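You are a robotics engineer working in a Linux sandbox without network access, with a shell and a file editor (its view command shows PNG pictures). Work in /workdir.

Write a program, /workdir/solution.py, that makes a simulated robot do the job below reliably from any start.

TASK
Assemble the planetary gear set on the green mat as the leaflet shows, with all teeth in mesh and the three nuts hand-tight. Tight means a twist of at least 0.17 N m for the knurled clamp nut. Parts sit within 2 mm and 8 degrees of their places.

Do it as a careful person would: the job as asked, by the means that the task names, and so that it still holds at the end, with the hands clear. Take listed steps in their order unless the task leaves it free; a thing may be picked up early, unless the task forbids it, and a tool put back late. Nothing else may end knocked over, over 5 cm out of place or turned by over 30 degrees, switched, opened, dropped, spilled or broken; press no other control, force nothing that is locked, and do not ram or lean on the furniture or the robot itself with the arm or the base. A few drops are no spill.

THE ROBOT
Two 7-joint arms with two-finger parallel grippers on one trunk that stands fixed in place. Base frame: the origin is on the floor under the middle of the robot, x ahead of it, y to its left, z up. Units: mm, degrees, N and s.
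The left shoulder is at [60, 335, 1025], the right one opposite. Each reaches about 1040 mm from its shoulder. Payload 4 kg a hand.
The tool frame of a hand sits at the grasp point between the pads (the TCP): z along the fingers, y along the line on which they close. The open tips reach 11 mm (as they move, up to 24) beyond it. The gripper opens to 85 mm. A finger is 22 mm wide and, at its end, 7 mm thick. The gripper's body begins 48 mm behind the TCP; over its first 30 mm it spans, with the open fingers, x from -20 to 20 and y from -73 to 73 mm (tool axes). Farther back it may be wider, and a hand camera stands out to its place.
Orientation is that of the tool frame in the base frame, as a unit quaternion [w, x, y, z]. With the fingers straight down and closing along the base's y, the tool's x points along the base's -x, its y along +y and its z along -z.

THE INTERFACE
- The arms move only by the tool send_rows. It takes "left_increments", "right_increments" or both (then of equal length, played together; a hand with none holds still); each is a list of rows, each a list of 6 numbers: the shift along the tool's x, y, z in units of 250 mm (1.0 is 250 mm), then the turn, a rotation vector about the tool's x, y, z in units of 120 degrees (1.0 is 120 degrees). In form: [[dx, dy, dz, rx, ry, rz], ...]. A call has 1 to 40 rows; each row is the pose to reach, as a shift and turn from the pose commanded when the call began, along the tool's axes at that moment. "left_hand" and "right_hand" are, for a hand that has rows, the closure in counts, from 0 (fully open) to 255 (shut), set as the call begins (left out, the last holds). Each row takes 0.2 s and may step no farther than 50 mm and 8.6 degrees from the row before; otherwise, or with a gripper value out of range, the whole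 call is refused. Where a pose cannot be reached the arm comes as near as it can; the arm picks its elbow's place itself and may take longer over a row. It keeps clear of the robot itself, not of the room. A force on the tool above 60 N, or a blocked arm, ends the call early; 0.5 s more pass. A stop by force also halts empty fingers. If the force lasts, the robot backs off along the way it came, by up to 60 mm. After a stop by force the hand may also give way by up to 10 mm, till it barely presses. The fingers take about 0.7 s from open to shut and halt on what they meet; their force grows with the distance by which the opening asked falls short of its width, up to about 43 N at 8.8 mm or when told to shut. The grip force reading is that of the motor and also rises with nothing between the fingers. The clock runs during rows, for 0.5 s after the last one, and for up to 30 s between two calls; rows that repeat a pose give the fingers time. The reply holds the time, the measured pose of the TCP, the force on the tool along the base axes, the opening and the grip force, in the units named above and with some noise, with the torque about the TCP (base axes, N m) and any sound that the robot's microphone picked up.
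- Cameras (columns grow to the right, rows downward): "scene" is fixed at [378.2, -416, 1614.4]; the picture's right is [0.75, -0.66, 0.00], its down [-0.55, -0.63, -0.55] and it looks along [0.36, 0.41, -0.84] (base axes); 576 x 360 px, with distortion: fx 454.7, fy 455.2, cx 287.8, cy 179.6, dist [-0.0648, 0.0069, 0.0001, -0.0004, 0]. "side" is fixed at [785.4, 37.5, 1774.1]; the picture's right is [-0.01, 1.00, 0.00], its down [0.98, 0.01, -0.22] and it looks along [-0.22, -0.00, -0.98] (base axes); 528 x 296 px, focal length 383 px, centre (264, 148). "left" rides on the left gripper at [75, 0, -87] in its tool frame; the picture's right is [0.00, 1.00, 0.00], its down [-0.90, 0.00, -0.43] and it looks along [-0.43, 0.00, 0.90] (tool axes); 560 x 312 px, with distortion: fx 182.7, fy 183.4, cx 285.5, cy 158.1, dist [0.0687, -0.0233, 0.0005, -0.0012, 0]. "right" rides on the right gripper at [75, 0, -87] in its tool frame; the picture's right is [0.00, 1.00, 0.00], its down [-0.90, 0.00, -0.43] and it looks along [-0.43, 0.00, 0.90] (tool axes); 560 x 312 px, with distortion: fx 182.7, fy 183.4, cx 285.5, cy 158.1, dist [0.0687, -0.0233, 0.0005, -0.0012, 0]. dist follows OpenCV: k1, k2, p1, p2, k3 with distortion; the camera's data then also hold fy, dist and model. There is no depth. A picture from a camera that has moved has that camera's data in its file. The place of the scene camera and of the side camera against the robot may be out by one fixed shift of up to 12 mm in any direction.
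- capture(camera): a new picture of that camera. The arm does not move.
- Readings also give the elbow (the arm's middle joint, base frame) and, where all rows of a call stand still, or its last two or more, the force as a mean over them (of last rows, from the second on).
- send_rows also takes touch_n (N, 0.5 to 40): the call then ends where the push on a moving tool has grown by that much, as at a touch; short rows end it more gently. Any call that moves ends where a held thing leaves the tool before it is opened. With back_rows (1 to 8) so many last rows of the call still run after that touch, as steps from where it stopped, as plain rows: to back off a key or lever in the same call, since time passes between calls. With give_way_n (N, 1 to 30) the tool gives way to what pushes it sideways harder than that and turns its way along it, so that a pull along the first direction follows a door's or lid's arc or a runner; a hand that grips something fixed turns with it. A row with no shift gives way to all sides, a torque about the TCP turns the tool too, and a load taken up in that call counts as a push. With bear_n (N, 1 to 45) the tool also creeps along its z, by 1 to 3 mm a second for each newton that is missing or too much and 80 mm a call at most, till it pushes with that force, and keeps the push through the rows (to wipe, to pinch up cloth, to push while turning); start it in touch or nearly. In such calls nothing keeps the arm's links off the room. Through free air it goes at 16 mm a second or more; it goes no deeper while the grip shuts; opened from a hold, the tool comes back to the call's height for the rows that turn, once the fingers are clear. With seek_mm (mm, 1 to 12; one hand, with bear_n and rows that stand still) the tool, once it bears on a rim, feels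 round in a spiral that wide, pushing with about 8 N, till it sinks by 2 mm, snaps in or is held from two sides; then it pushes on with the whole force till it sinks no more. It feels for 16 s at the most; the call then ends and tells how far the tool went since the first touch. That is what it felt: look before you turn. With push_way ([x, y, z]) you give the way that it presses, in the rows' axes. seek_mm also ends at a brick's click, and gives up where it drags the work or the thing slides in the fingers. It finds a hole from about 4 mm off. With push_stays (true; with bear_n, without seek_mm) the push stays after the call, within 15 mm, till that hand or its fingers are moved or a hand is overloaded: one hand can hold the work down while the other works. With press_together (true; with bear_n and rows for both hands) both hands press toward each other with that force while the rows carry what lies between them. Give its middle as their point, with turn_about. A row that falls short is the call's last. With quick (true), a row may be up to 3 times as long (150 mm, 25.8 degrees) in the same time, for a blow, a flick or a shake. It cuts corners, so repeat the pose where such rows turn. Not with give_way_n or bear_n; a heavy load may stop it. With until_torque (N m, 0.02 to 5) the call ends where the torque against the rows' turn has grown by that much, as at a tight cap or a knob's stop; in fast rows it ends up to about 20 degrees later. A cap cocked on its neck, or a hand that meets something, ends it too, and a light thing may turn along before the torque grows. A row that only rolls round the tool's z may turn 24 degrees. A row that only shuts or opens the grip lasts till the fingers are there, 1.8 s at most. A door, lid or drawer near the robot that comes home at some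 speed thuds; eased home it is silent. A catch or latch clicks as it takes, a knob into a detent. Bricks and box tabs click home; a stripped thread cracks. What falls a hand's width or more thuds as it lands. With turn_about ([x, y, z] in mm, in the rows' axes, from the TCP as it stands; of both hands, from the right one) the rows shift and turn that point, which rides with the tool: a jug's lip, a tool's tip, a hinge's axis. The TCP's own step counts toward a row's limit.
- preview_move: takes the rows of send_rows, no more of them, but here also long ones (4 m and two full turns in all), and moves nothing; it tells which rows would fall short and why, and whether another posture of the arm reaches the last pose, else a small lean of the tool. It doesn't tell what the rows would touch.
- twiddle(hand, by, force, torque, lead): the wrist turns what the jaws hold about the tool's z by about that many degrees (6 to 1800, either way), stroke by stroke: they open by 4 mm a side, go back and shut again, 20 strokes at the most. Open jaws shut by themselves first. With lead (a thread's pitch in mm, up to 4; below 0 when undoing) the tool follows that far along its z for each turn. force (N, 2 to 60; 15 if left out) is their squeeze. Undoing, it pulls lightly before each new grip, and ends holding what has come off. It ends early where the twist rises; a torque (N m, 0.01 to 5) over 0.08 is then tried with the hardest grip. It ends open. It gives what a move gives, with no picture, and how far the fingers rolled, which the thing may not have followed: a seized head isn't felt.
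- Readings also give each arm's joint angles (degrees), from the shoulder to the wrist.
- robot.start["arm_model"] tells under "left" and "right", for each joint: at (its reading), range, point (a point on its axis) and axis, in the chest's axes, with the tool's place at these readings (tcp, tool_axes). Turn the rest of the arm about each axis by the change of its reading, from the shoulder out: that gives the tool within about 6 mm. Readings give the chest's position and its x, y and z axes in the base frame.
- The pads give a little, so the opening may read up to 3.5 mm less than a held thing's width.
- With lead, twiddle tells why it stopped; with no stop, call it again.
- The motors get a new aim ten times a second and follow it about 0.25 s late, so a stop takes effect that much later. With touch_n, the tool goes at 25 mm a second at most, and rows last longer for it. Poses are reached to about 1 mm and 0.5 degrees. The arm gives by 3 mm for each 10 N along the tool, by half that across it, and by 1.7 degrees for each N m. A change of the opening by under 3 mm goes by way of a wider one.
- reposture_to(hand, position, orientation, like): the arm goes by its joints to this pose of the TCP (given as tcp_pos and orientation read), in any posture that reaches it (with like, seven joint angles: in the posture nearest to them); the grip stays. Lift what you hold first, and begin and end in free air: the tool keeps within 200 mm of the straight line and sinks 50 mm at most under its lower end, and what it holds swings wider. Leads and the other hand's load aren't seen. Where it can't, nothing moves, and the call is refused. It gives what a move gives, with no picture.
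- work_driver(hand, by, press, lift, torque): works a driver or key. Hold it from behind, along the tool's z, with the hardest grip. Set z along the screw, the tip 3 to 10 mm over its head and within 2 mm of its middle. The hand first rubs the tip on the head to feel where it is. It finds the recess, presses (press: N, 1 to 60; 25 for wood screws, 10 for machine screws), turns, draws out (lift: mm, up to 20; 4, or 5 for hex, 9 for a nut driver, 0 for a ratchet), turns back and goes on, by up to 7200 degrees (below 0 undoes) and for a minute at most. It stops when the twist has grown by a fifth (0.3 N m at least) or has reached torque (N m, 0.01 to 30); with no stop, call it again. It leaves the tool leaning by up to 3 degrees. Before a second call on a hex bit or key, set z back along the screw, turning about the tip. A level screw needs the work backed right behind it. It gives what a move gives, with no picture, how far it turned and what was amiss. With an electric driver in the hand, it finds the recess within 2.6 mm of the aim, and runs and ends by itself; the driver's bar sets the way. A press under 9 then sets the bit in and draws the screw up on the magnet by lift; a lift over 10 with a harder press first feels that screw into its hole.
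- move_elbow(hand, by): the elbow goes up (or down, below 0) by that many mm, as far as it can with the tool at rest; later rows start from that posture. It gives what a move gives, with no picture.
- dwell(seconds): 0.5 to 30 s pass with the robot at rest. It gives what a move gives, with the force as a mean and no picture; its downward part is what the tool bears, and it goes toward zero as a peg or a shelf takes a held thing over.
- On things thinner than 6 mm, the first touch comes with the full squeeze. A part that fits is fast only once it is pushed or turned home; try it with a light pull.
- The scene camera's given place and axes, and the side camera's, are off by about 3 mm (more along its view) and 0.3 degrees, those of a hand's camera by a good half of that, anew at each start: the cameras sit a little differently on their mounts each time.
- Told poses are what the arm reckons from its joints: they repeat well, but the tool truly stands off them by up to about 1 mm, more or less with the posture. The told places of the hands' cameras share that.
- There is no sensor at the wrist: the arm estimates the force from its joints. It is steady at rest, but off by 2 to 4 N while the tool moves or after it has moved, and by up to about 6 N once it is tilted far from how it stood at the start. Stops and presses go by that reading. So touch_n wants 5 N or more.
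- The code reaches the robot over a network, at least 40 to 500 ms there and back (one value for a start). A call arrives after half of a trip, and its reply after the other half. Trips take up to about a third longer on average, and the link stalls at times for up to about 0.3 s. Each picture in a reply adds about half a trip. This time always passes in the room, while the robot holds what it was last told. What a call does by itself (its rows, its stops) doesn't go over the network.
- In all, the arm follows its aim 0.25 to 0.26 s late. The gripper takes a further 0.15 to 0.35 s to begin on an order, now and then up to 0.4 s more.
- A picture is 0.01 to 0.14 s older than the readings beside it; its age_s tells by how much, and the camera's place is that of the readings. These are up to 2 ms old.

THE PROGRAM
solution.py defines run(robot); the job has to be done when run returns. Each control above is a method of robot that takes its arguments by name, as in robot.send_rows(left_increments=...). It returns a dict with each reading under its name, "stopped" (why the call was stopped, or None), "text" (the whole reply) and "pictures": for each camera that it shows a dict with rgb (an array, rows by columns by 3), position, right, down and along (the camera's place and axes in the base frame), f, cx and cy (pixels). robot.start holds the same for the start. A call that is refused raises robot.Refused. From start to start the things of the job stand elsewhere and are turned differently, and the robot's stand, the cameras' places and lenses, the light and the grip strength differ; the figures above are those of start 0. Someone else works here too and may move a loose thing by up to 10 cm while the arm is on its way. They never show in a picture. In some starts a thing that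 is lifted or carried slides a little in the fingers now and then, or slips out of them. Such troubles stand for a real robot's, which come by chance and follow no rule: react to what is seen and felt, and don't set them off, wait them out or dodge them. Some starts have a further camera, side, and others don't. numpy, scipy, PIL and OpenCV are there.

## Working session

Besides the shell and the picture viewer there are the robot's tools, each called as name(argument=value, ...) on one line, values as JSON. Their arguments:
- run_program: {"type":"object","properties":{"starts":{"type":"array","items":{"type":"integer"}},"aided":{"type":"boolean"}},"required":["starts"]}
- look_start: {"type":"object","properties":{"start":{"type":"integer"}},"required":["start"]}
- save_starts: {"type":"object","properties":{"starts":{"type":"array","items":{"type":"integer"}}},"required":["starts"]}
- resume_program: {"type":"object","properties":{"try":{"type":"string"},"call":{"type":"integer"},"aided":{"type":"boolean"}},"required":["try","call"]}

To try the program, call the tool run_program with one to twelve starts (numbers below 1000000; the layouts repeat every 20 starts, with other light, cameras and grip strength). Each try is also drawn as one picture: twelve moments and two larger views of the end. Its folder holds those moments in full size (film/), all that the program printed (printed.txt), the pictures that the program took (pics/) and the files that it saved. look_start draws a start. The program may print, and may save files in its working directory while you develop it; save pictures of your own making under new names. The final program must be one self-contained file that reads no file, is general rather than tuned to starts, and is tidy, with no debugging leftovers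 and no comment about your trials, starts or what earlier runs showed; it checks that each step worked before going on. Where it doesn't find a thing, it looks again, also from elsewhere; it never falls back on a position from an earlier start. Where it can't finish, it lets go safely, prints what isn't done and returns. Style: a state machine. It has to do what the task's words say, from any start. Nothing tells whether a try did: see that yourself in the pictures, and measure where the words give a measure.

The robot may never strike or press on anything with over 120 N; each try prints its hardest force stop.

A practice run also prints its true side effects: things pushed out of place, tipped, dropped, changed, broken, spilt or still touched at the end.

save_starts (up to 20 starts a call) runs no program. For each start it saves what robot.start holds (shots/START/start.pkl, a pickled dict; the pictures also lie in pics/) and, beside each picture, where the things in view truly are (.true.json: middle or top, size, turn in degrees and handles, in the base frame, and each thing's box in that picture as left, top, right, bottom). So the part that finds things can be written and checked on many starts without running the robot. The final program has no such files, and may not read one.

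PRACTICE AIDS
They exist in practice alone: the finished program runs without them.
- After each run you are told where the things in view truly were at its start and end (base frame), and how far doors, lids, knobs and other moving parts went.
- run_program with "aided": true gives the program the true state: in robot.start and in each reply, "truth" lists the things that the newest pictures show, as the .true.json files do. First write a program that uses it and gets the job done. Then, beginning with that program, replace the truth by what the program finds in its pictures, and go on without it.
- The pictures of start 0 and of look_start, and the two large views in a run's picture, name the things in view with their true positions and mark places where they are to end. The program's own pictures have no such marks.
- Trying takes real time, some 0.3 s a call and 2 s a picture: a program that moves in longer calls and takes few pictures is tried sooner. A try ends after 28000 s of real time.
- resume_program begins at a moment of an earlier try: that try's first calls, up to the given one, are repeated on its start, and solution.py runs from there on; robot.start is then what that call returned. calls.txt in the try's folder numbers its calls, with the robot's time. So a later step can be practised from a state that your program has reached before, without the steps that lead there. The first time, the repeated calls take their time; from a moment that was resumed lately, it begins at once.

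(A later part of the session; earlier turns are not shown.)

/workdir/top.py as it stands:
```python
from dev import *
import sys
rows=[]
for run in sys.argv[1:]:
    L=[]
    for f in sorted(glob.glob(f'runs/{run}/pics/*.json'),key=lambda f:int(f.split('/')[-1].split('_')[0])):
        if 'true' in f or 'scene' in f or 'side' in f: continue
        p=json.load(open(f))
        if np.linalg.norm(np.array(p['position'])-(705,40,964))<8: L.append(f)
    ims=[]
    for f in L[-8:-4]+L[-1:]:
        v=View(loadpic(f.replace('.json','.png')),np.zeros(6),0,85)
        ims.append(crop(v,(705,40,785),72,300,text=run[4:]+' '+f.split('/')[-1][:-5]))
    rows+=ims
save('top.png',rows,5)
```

View /workdir/top.png

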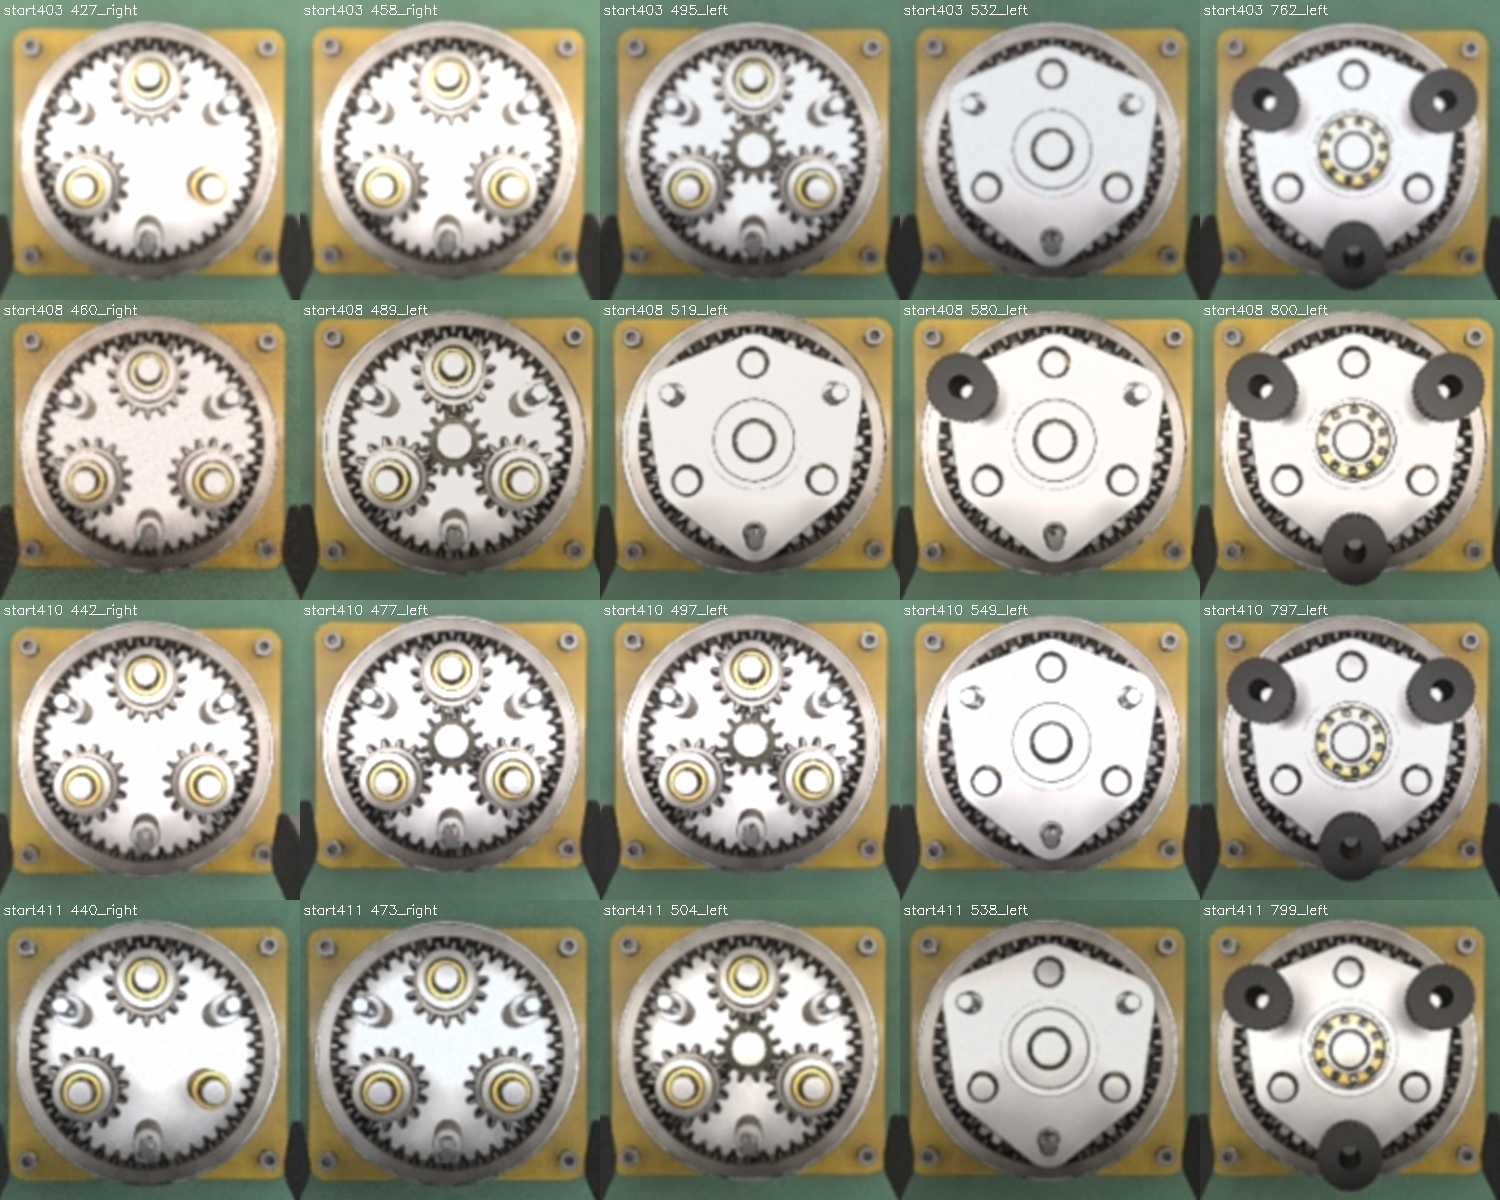

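run_program(starts=[400,412,414,415])

```text
start 400: the program ran to its end; ended at 1885 s after 703 calls; force stops 0; side effects: none; picture: runs/038_start400/film.png
truly, at the start (base frame, mm): toothed ring gear middle [620.0, 225.0, 737.0], turned -128.0 degrees; planet pin middle [645.0, -95.0, 755.0], turned 137.0 degrees; bronze planet bush middle [581.0, -43.0, 742.0], turned -151.0 degrees; planet gear middle [676.0, -188.0, 742.0], turned 94.0 degrees; planet pin middle [695.0, -95.0, 755.0], turned -13.0 degrees; bronze planet bush middle [693.0, -313.0, 742.0], turned 144.0 degrees; planet gear middle [670.0, -257.0, 742.0], turned -11.0 degrees; planet pin middle [745.0, -95.0, 755.0], turned 85.0 degrees; bronze planet bush middle [543.0, 36.0, 742.0], turned -176.0 degrees; planet gear middle [757.0, -185.0, 742.0], turned 154.0 degrees; sun gear shaft middle [680.0, 401.0, 757.0], turned 67.0 degrees; carrier top plate middle [766.0, 208.0, 739.0], turned -164.0 degrees; sun shaft bearing middle [785.0, -248.0, 736.0], turned -161.0 degrees; knurled clamp nut middle [614.0, 355.0, 743.0], turned -14.0 degrees; knurled clamp nut middle [851.0, 331.0, 743.0], turned 10.0 degrees; knurled clamp nut middle [777.0, 379.0, 743.0], turned 31.0 degrees
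truly, at the end (base frame, mm): toothed ring gear middle [704.0, 40.0, 771.0], turned -127.0 degrees; planet pin middle [688.0, 11.0, 775.0], turned 167.0 degrees; bronze planet bush middle [739.0, 40.0, 776.0], turned -139.0 degrees; planet gear middle [738.0, 40.0, 776.0], turned 135.0 degrees; planet pin middle [739.0, 40.0, 775.0], turned -12.0 degrees; bronze planet bush middle [688.0, 11.0, 776.0], turned -171.0 degrees; planet gear middle [688.0, 12.0, 776.0], turned 37.0 degrees; planet pin middle [688.0, 69.0, 775.0], turned 56.0 degrees; planet gear middle [687.0, 70.0, 776.0], turned 160.0 degrees; sun gear shaft middle [705.0, 40.0, 791.0], turned 72.0 degrees; carrier top plate middle [707.0, 43.0, 798.0], turned 150.0 degrees; sun shaft bearing middle [705.0, 40.0, 808.0], turned -136.0 degrees; knurled clamp nut middle [665.0, 40.0, 808.0], turned -10.0 degrees; knurled clamp nut middle [725.0, 75.0, 808.0], turned 21.0 degrees; knurled clamp nut middle [725.0, 5.0, 808.0], turned 34.0 degrees; yellow port plug middle [585.0, -410.0, 738.0], turned -90.0 degrees
The gear set is assembled.

start 412: the program ran to its end; ended at 1590 s after 679 calls; force stops 0; side effects: none; picture: runs/038_start412/film.png
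truly, at the start (base frame, mm): toothed ring gear middle [620.0, 225.0, 737.0], turned -128.0 degrees; planet pin middle [645.0, -95.0, 755.0], turned 137.0 degrees; bronze planet bush middle [548.0, -126.0, 742.0], turned -120.0 degrees; planet gear middle [666.0, -172.0, 742.0], turned 77.0 degrees; planet pin middle [695.0, -95.0, 755.0], turned -13.0 degrees; bronze planet bush middle [588.0, -276.0, 742.0], turned 101.0 degrees; planet gear middle [642.0, -248.0, 742.0], turned 9.0 degrees; planet pin middle [745.0, -95.0, 755.0], turned 85.0 degrees; bronze planet bush middle [595.0, -9.0, 742.0], turned -135.0 degrees; planet gear middle [748.0, -168.0, 742.0], turned 137.0 degrees; sun gear shaft middle [601.0, 338.0, 757.0], turned 72.0 degrees; carrier top plate middle [766.0, 208.0, 739.0], turned -164.0 degrees; sun shaft bearing middle [742.0, -243.0, 736.0], turned -165.0 degrees; knurled clamp nut middle [686.0, 385.0, 743.0], turned 5.0 degrees; knurled clamp nut middle [741.0, 368.0, 743.0], turned -3.0 degrees; knurled clamp nut middle [788.0, 312.0, 743.0], turned 2.0 degrees
truly, at the end (base frame, mm): toothed ring gear middle [705.0, 39.0, 771.0], turned -129.0 degrees; planet pin middle [688.0, 11.0, 775.0], turned 164.0 degrees; bronze planet bush middle [688.0, 69.0, 776.0], turned -150.0 degrees; planet gear middle [689.0, 69.0, 776.0], turned 81.0 degrees; planet pin middle [738.0, 40.0, 775.0], turned -12.0 degrees; bronze planet bush middle [688.0, 11.0, 776.0], turned 138.0 degrees; planet gear middle [689.0, 10.0, 776.0], turned -13.0 degrees; planet pin middle [688.0, 69.0, 775.0], turned 54.0 degrees; bronze planet bush middle [738.0, 40.0, 776.0], turned -148.0 degrees; planet gear middle [739.0, 39.0, 776.0], turned 153.0 degrees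; sun gear shaft middle [705.0, 40.0, 791.0], turned 77.0 degrees; carrier top plate middle [706.0, 42.0, 798.0], turned 150.0 degrees; sun shaft bearing middle [705.0, 40.0, 808.0], turned -135.0 degrees; knurled clamp nut middle [725.0, 5.0, 808.0], turned 7.0 degrees; knurled clamp nut middle [665.0, 40.0, 808.0], turned -1.0 degrees; knurled clamp nut middle [725.0, 75.0, 808.0], turned 12.0 degrees
The gear set is assembled.

start 414: the program ran to its end; ended at 1789 s after 737 calls; force stops 0; side effects: none; picture: runs/038_start414/film.png
truly, at the start (base frame, mm): toothed ring gear middle [620.0, 225.0, 737.0], turned -128.0 degrees; planet pin middle [645.0, -95.0, 755.0], turned 137.0 degrees; bronze planet bush middle [579.0, -150.0, 742.0], turned -119.0 degrees; planet gear middle [666.0, -172.0, 742.0], turned 50.0 degrees; planet pin middle [695.0, -95.0, 755.0], turned -13.0 degrees; bronze planet bush middle [577.0, -219.0, 742.0], turned 107.0 degrees; planet gear middle [658.0, -264.0, 742.0], turned -28.0 degrees; planet pin middle [745.0, -95.0, 755.0], turned 85.0 degrees; bronze planet bush middle [584.0, -64.0, 742.0], turned -180.0 degrees; planet gear middle [746.0, -200.0, 742.0], turned 167.0 degrees; sun gear shaft middle [560.0, 364.0, 757.0], turned 40.0 degrees; carrier top plate middle [765.0, 198.0, 739.0], turned -167.0 degrees; sun shaft bearing middle [779.0, -282.0, 736.0], turned -147.0 degrees; knurled clamp nut middle [732.0, 386.0, 743.0], turned 6.0 degrees; knurled clamp nut middle [843.0, 314.0, 743.0], turned -27.0 degrees; knurled clamp nut middle [739.0, 330.0, 743.0], turned 23.0 degrees
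truly, at the end (base frame, mm): toothed ring gear middle [705.0, 40.0, 771.0], turned -129.0 degrees; planet pin middle [688.0, 11.0, 775.0], turned 167.0 degrees; bronze planet bush middle [688.0, 69.0, 776.0], turned -150.0 degrees; planet gear middle [739.0, 40.0, 776.0], turned 83.0 degrees; planet pin middle [739.0, 40.0, 775.0], turned -12.0 degrees; bronze planet bush middle [688.0, 11.0, 776.0], turned 153.0 degrees; planet gear middle [688.0, 10.0, 776.0], turned 35.0 degrees; planet pin middle [688.0, 69.0, 775.0], turned 55.0 degrees; bronze planet bush middle [738.0, 40.0, 776.0], turned -152.0 degrees; planet gear middle [687.0, 70.0, 776.0], turned 180.0 degrees; sun gear shaft middle [705.0, 40.0, 791.0], turned 45.0 degrees; carrier top plate middle [707.0, 42.0, 798.0], turned 150.0 degrees; sun shaft bearing middle [705.0, 40.0, 808.0], turned -120.0 degrees; knurled clamp nut middle [725.0, 5.0, 808.0], turned 8.0 degrees; knurled clamp nut middle [665.0, 40.0, 808.0], turned -16.0 degrees; knurled clamp nut middle [725.0, 75.0, 808.0], turned 31.0 degrees
ring gear: the right hand did not get to its place (out of reach)
planet gear: the fingers are 0.0 mm apart
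The gear set is assembled.

start 415: the program ran to its end; ended at 1811 s after 735 calls; force stops 0; side effects: none; picture: runs/038_start415/film.png
truly, at the start (base frame, mm): toothed ring gear middle [620.0, 225.0, 737.0], turned -128.0 degrees; planet pin middle [645.0, -95.0, 755.0], turned 137.0 degrees; bronze planet bush middle [597.0, -209.0, 742.0], turned -139.0 degrees; planet gear middle [668.0, -168.0, 742.0], turned 42.0 degrees; planet pin middle [695.0, -95.0, 755.0], turned -13.0 degrees; bronze planet bush middle [653.0, -226.0, 742.0], turned 156.0 degrees; planet gear middle [670.0, -296.0, 742.0], turned -21.0 degrees; planet pin middle [745.0, -95.0, 755.0], turned 85.0 degrees; bronze planet bush middle [535.0, 25.0, 742.0], turned -150.0 degrees; planet gear middle [746.0, -184.0, 742.0], turned 172.0 degrees; sun gear shaft middle [587.0, 350.0, 757.0], turned 51.0 degrees; carrier top plate middle [763.0, 228.0, 739.0], turned -177.0 degrees; sun shaft bearing middle [841.0, -228.0, 736.0], turned -154.0 degrees; knurled clamp nut middle [674.0, 376.0, 743.0], turned 24.0 degrees; knurled clamp nut middle [740.0, 341.0, 743.0], turned 13.0 degrees; knurled clamp nut middle [746.0, 390.0, 743.0], turned 8.0 degrees
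truly, at the end (base frame, mm): toothed ring gear middle [705.0, 40.0, 771.0], turned -111.0 degrees; planet pin middle [688.0, 10.0, 775.0], turned 168.0 degrees; bronze planet bush middle [688.0, 10.0, 776.0], turned -93.0 degrees; planet gear middle [739.0, 41.0, 776.0], turned 61.0 degrees; planet pin middle [739.0, 40.0, 775.0], turned -10.0 degrees; bronze planet bush middle [688.0, 69.0, 776.0], turned 172.0 degrees; planet gear middle [688.0, 10.0, 776.0], turned 36.0 degrees; planet pin middle [688.0, 69.0, 775.0], turned 54.0 degrees; planet gear middle [688.0, 70.0, 776.0], turned 179.0 degrees; sun gear shaft middle [705.0, 40.0, 791.0], turned 46.0 degrees; carrier top plate middle [706.0, 42.0, 798.0], turned 150.0 degrees; sun shaft bearing middle [705.0, 40.0, 808.0], turned -124.0 degrees; knurled clamp nut middle [665.0, 40.0, 808.0], turned 28.0 degrees; knurled clamp nut middle [725.0, 75.0, 808.0], turned 24.0 degrees; knurled clamp nut middle [725.0, 5.0, 808.0], turned 14.0 degrees; yellow port plug middle [585.0, -410.0, 738.0], turned -90.0 degrees
ring gear: it is no longer where it was seen
The gear set is assembled.
```

```bash
cd /workdir && python3 top.py 038_start400 038_start412 038_start414 038_start415 && cat nuts.py && ls runs/038_start414 && head -60 runs/038_start414/calls.txt | cut -c1-220
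```

```text
import sys,re,glob
for f in sorted(sum([glob.glob('runs/%s*/log.txt'%a) for a in sys.argv[1:]],[])):
    print(f)
    for d in (12,13,14):
        L=[l for l in open(f) if re.match(r'\d+ t\d+ %d l (insert|catch_thread|tighten) '%d,l) and ' yaw ' in l]
        if not L: continue
        y=lambda l:float(re.search(r'yaw (\S+)',l).group(1))
        y0=y([l for l in L if 'insert' in l][-1]); o=[]
        for l in L:
            m=re.search(r'(STOP)? (\d+\.\d)$',l.rstrip('\n'))
            w=float(re.search(r' w (\S+)',l).group(1))
            if m and 'tighten' in l: o.append('%d%s'%((y0-y(l)+180)%360-180,'S' if 'STOP' in l else ''))
            elif 'tighten' in l and w<26: o.append('[%d%s Tz%s]'%((y0-y(l)+180)%360-180,'S' if 'STOP' in l else '',re.search(r'Tz (\S+)',l).group(1)))
        print('  ',d,' '.join(o[3:]))
calls.txt
film
film.png
pics
printed.txt
solution.py
1 4.7 s send_rows
2 6.2 s send_rows
3 8.6 s send_rows
4 9.8 s dwell
5 11.5 s send_rows
6 12.8 s send_rows
7 15.4 s send_rows
8 16.6 s send_rows
9 19.0 s reposture_to
10 21.4 s reposture_to
11 23.8 s reposture_to
12 26.1 s reposture_to
13 29.7 s send_rows
14 30.0 s capture
15 35.8 s send_rows
16 36.0 s capture
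17 39.6 s send_rows
18 39.8 s capture
19 44.8 s send_rows
20 46.7 s send_rows
21 46.9 s capture
22 50.5 s send_rows
23 50.7 s capture
24 63.7 s send_rows
25 63.9 s capture
26 66.1 s send_rows
27 66.3 s capture
28 68.5 s send_rows
29 68.7 s capture
30 70.9 s send_rows
31 71.1 s capture
32 73.3 s send_rows
33 73.6 s capture
34 75.8 s send_rows
35 76.0 s capture
36 78.2 s send_rows
37 78.4 s capture
38 80.7 s send_rows
39 80.9 s capture
40 83.0 s send_rows
41 83.2 s capture
42 114.1 s send_rows
43 117.2 s send_rows
44 117.3 s capture
45 121.0 s send_rows
46 121.3 s capture
47 126.1 s send_rows
48 128.0 s send_rows
49 128.2 s capture
50 131.8 s send_rows
51 132.0 s capture
52 140.0 s send_rows
53 140.2 s capture
54 142.4 s send_rows
55 142.7 s capture
56 144.9 s send_rows
57 145.1 s capture
58 147.3 s send_rows
59 147.5 s capture
60 149.7 s send_rows
```

View /workdir/top.png

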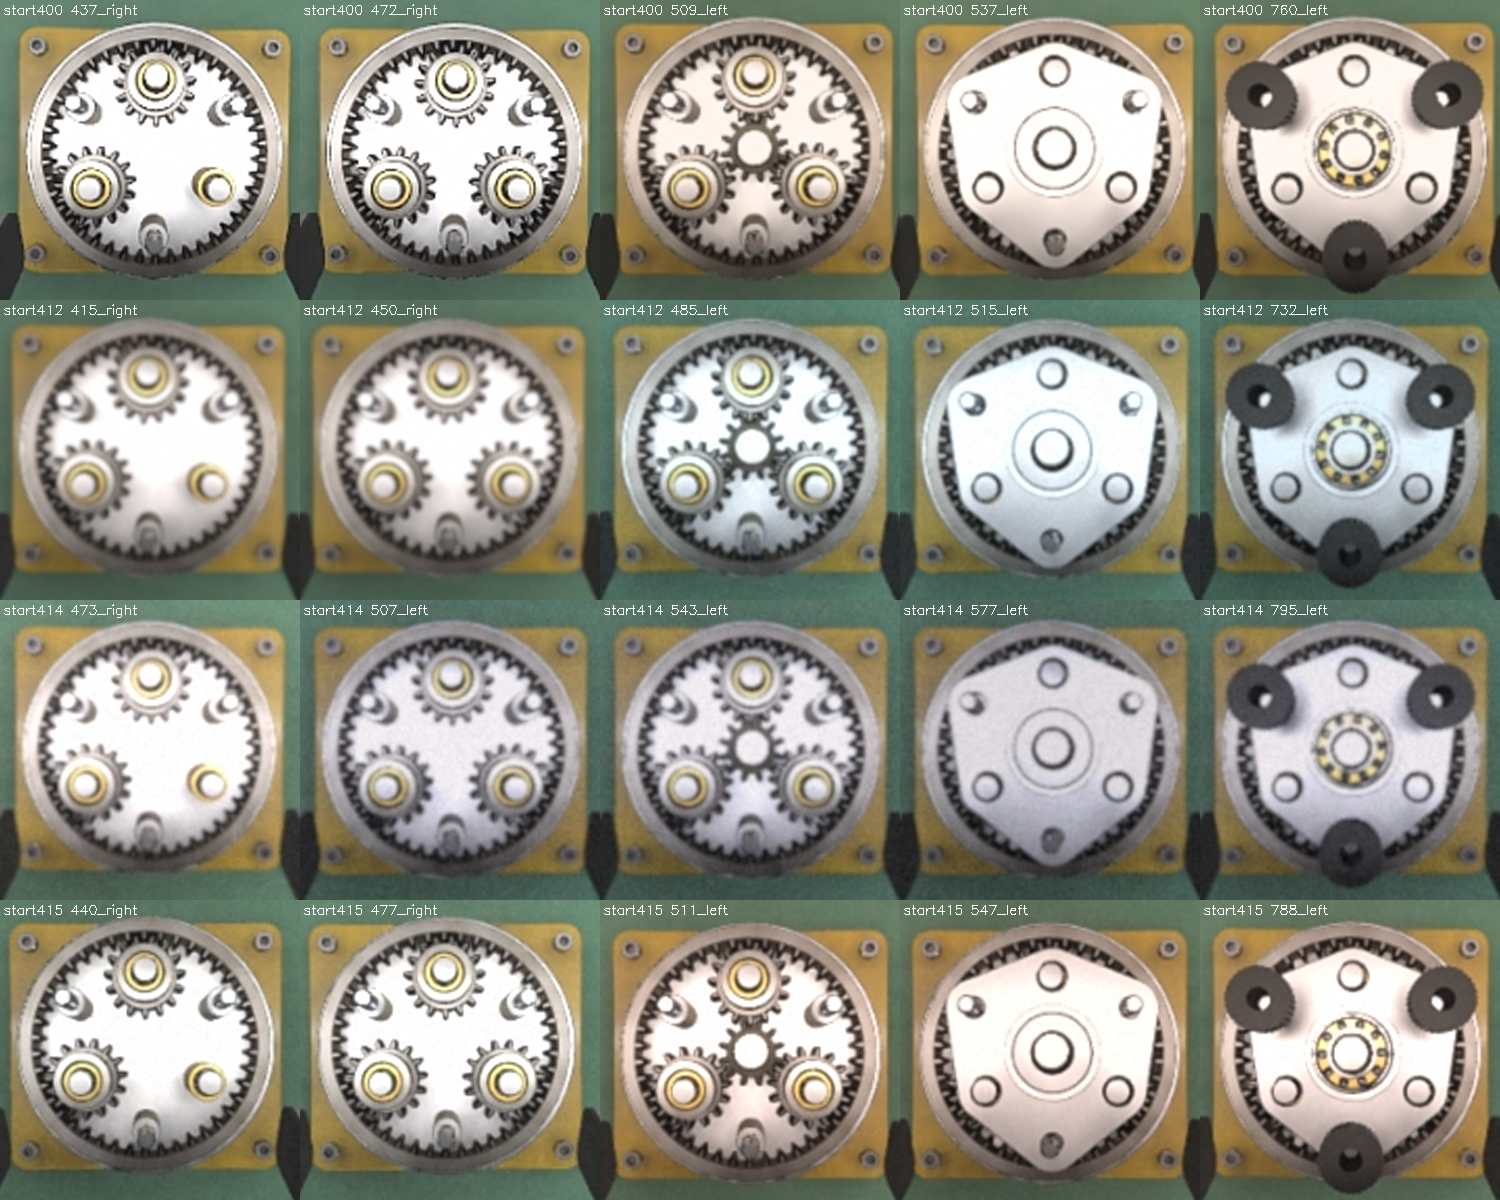

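View /workdir/runs/038_start414/film.png

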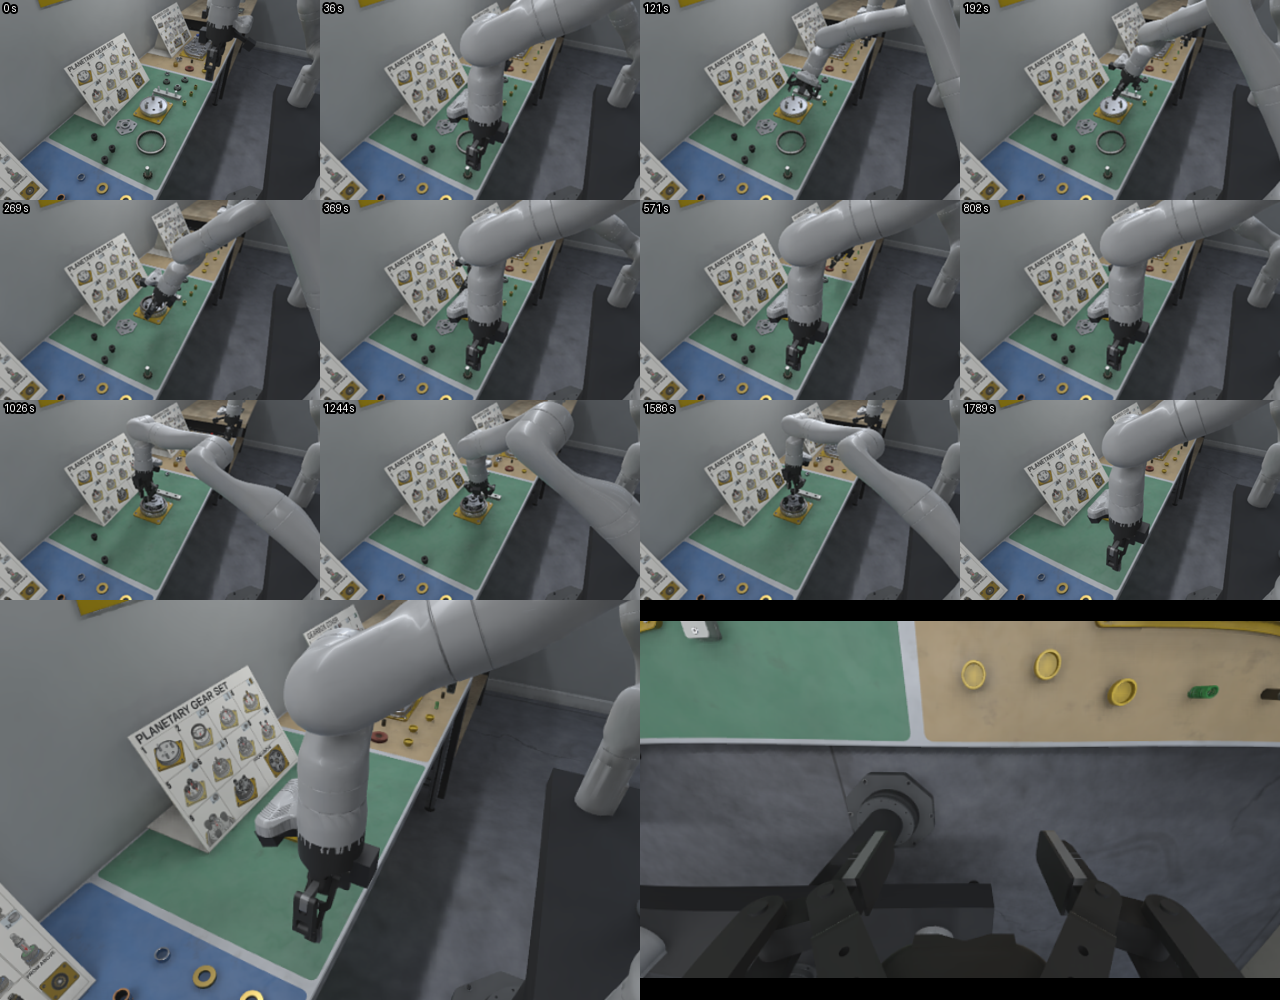

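```bash
cd /workdir && grep -n "did not get to its place\|mm apart\|no longer where" solution.py; sed -n 60,110p runs/038_start414/calls.txt | tr '\n' ';'; echo; ls runs/038_start414/pics | grep -c png; cat dev.py; cat mont.py | head -30
```

```text
731:            raise Trouble(f"the {self.side} hand did not get to its place ({self.stopped or 'out of reach'})")
945:            raise Trouble(f"it did not get to its place ({arm.stopped or 'out of reach'})")
991:            raise Trouble(f"the fingers are {opening} mm apart")
1125:                raise Trouble("it is no longer where it was seen")
60 149.7 s send_rows;61 149.9 s capture;62 152.1 s send_rows;63 152.3 s capture;64 154.5 s send_rows;65 154.6 s capture;66 156.8 s send_rows;67 157.1 s capture;68 159.2 s send_rows;69 159.5 s capture;70 181.9 s send_rows;71 182.1 s capture;72 184.5 s send_rows;73 184.7 s capture;74 187.1 s send_rows;75 187.3 s capture;76 189.7 s send_rows;77 189.9 s capture;78 191.7 s send_rows;79 191.9 s capture;80 195.2 s send_rows;81 195.4 s capture;82 198.2 s send_rows;83 198.3 s capture;84 202.9 s send_rows;85 203.1 s capture;86 204.7 s send_rows;87 205.8 s send_rows;88 206.9 s send_rows;89 208.8 s send_rows;90 211.1 s send_rows;91 212.1 s send_rows;92 215.2 s send_rows;93 216.7 s send_rows;94 217.8 s send_rows;95 218.9 s send_rows;96 220.1 s send_rows;97 221.3 s send_rows;98 222.4 s send_rows;99 225.1 s send_rows;100 227.4 s send_rows;101 229.2 s send_rows;102 232.2 s send_rows;103 233.3 s send_rows;104 237.2 s send_rows;105 239.0 s send_rows;106 240.9 s send_rows;107 242.0 s send_rows;108 243.1 s send_rows;109 244.2 s send_rows;110 248.1 s send_rows;
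182
import glob,pickle,json
from PIL import Image
for f in sorted(glob.glob('/workdir/src/[a-c]_*.py')): exec(compile(open(f).read(),f,'exec'))
np.set_printoptions(precision=2,suppress=True,linewidth=170)
def save(name,ims,cols=None):
    if isinstance(ims,np.ndarray): ims=[ims]
    cols=cols or len(ims); h=max(i.shape[0] for i in ims); w=max(i.shape[1] for i in ims)
    W=np.zeros((h*((len(ims)+cols-1)//cols),w*cols,3),np.uint8)
    for k,i in enumerate(ims):
        if i.ndim==2: i=np.dstack([i]*3)
        W[(k//cols)*h:(k//cols)*h+i.shape[0],(k%cols)*w:(k%cols)*w+i.shape[1]]=np.clip(i,0,255)
    Image.fromarray(W).save(name)
def crop(v,c,half,size=300,pts=(),gain=1.0,text=None):
    u=v.project(np.array(c,float)) if len(c)==3 else np.array(c,float); sc=size/2/half; o=u-half
    im=cv2.warpAffine(v.rgb,np.array([[1/sc,0,o[0]],[0,1/sc,o[1]]]),(size,size),flags=cv2.INTER_CUBIC|cv2.WARP_INVERSE_MAP)
    im=np.clip(im*gain,0,255).astype(np.uint8)
    for X,col in zip(pts,[(255,0,0),(0,255,255),(255,255,0),(255,0,255)]*5):
        X=np.asarray(X); X=X[:,0] if X.ndim==3 else X
        for a,b in (v.project(X)-o)*sc: cv2.circle(im,(int(round(a)),int(round(b))),1,col,-1)
    if text: cv2.putText(im,text,(3,14),0,.45,(255,255,255),1)
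    return im
def flat(v,c,half,res=.15):
    g=np.arange(-half,half,res);Y,X=np.meshgrid(g+c[1],g+c[0]);return v.colours(np.stack([X,Y,np.full_like(X,c[2])],-1))
def loadpic(path):
    p=json.load(open(path.replace('.png','.json'))); p['rgb']=np.array(Image.open(path).convert('RGB')); return p
DATA=['runs/007_start0/data.pkl']+sorted(glob.glob('runs/008*/data.pkl'))
def dataset(f,side,mount=np.zeros(6)):
    T,D=pickle.load(open(f,'rb')); P=[p for p in D if p['side']==side]
    b=np.mean([p['tcp']-View(p,np.zeros(6),0,0).tcp for p in P],0)
    V=[View(p,mount,b,p['w']) for p in P]
    for v,p in zip(V,P):
        v.tag=p['tag'];v.t=p['t'];v.truth=p.get('truth') or [dict(t,centre=[578,216,737]) if 'ring g' in t['name'] and p['tag']!='survey' and p['tag']!='cal' else t for t in T]
    return V
def views(run):
    out=[]
    for d in pickle.load(open(f'/workdir/runs/{run}/views.pkl','rb')):
        v=View.__new__(View); v.__dict__.update(d); v.rgb=v.rgb.astype(np.float32)
        sm=cv2.GaussianBlur(v.rgb,(0,0),0.6); v.slopes=[cv2.Scharr(sm,-1,*w,scale=1/32) for w in((1,0),(0,1))]; out.append(v)
    return out
def views(run,tags=None,limit=160):
    out=[]
    for d in pickle.load(open(f'/workdir/runs/{run}/views.pkl','rb')):
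        if tags and d['tag'] not in tags or len(out)>=limit: continue
        v=View.__new__(View); v.__dict__.update(d); v.rgb=(cv2.imdecode(v.png,1) if 'png' in d else v.rgb).astype(np.float32); v.run=run
        sm=cv2.GaussianBlur(v.rgb,(0,0),0.6); v.slopes=[cv2.Scharr(sm,-1,*w,scale=1/32) for w in((1,0),(0,1))]; out.append(v)
    return out
NAMES={RING:'toothed ring gear',PIN:'planet pin',BUSH:'bronze planet bush',PLANET:'planet gear',SUN:'sun gear shaft',PLATE:'carrier top plate',NUT:'knurled clamp nut',BEARING:'sun shaft bearing'}
KIND={k.name:k for k in NAMES}
def surveys():
    cal=pickle.load(open('cal3.pkl','rb'));S=[]
    for f in DATA:
        V=[v for side in('left','right') for v in dataset(f,side,cal[f,side][0]) if v.tag=='survey']
        S.append((f,V,pickle.load(open(f,'rb'))[0]))
    for r in sorted(glob.glob('runs/02[0-9]_*/views.pkl')+glob.glob('runs/018_*/views.pkl')):
        V=views(r.split('/')[1],['scan'])
        if V: S.append((r,V,V[-1].truth))
    return S
def trues(T,k):
    o=[]
    for t in T:
        if t['name']==NAMES[k]:
            c=np.array(t['centre'],float)
            o.append(c)
    return o
def note(*a): NOTES.append(a)
NOTES=[]
import sys
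from PIL import Image
out=sys.argv[1]; cols=int(sys.argv[2]); sc=float(sys.argv[3]); fs=sys.argv[4:]
crop=None
if ',' in fs[0] and not fs[0].endswith('png'): crop=tuple(map(int,fs[0].split(','))); fs=fs[1:]
ims=[Image.open(f).convert('RGB') for f in fs]
if crop: ims=[i.crop(crop) for i in ims]
ims=[i.resize((int(i.width*sc),int(i.height*sc)),Image.LANCZOS) for i in ims]
w=max(i.width for i in ims);h=max(i.height for i in ims)
W=Image.new('RGB',(w*cols,h*((len(ims)+cols-1)//cols)))
for k,i in enumerate(ims): W.paste(i,((k%cols)*w,(k//cols)*h))
W.save(out)
```

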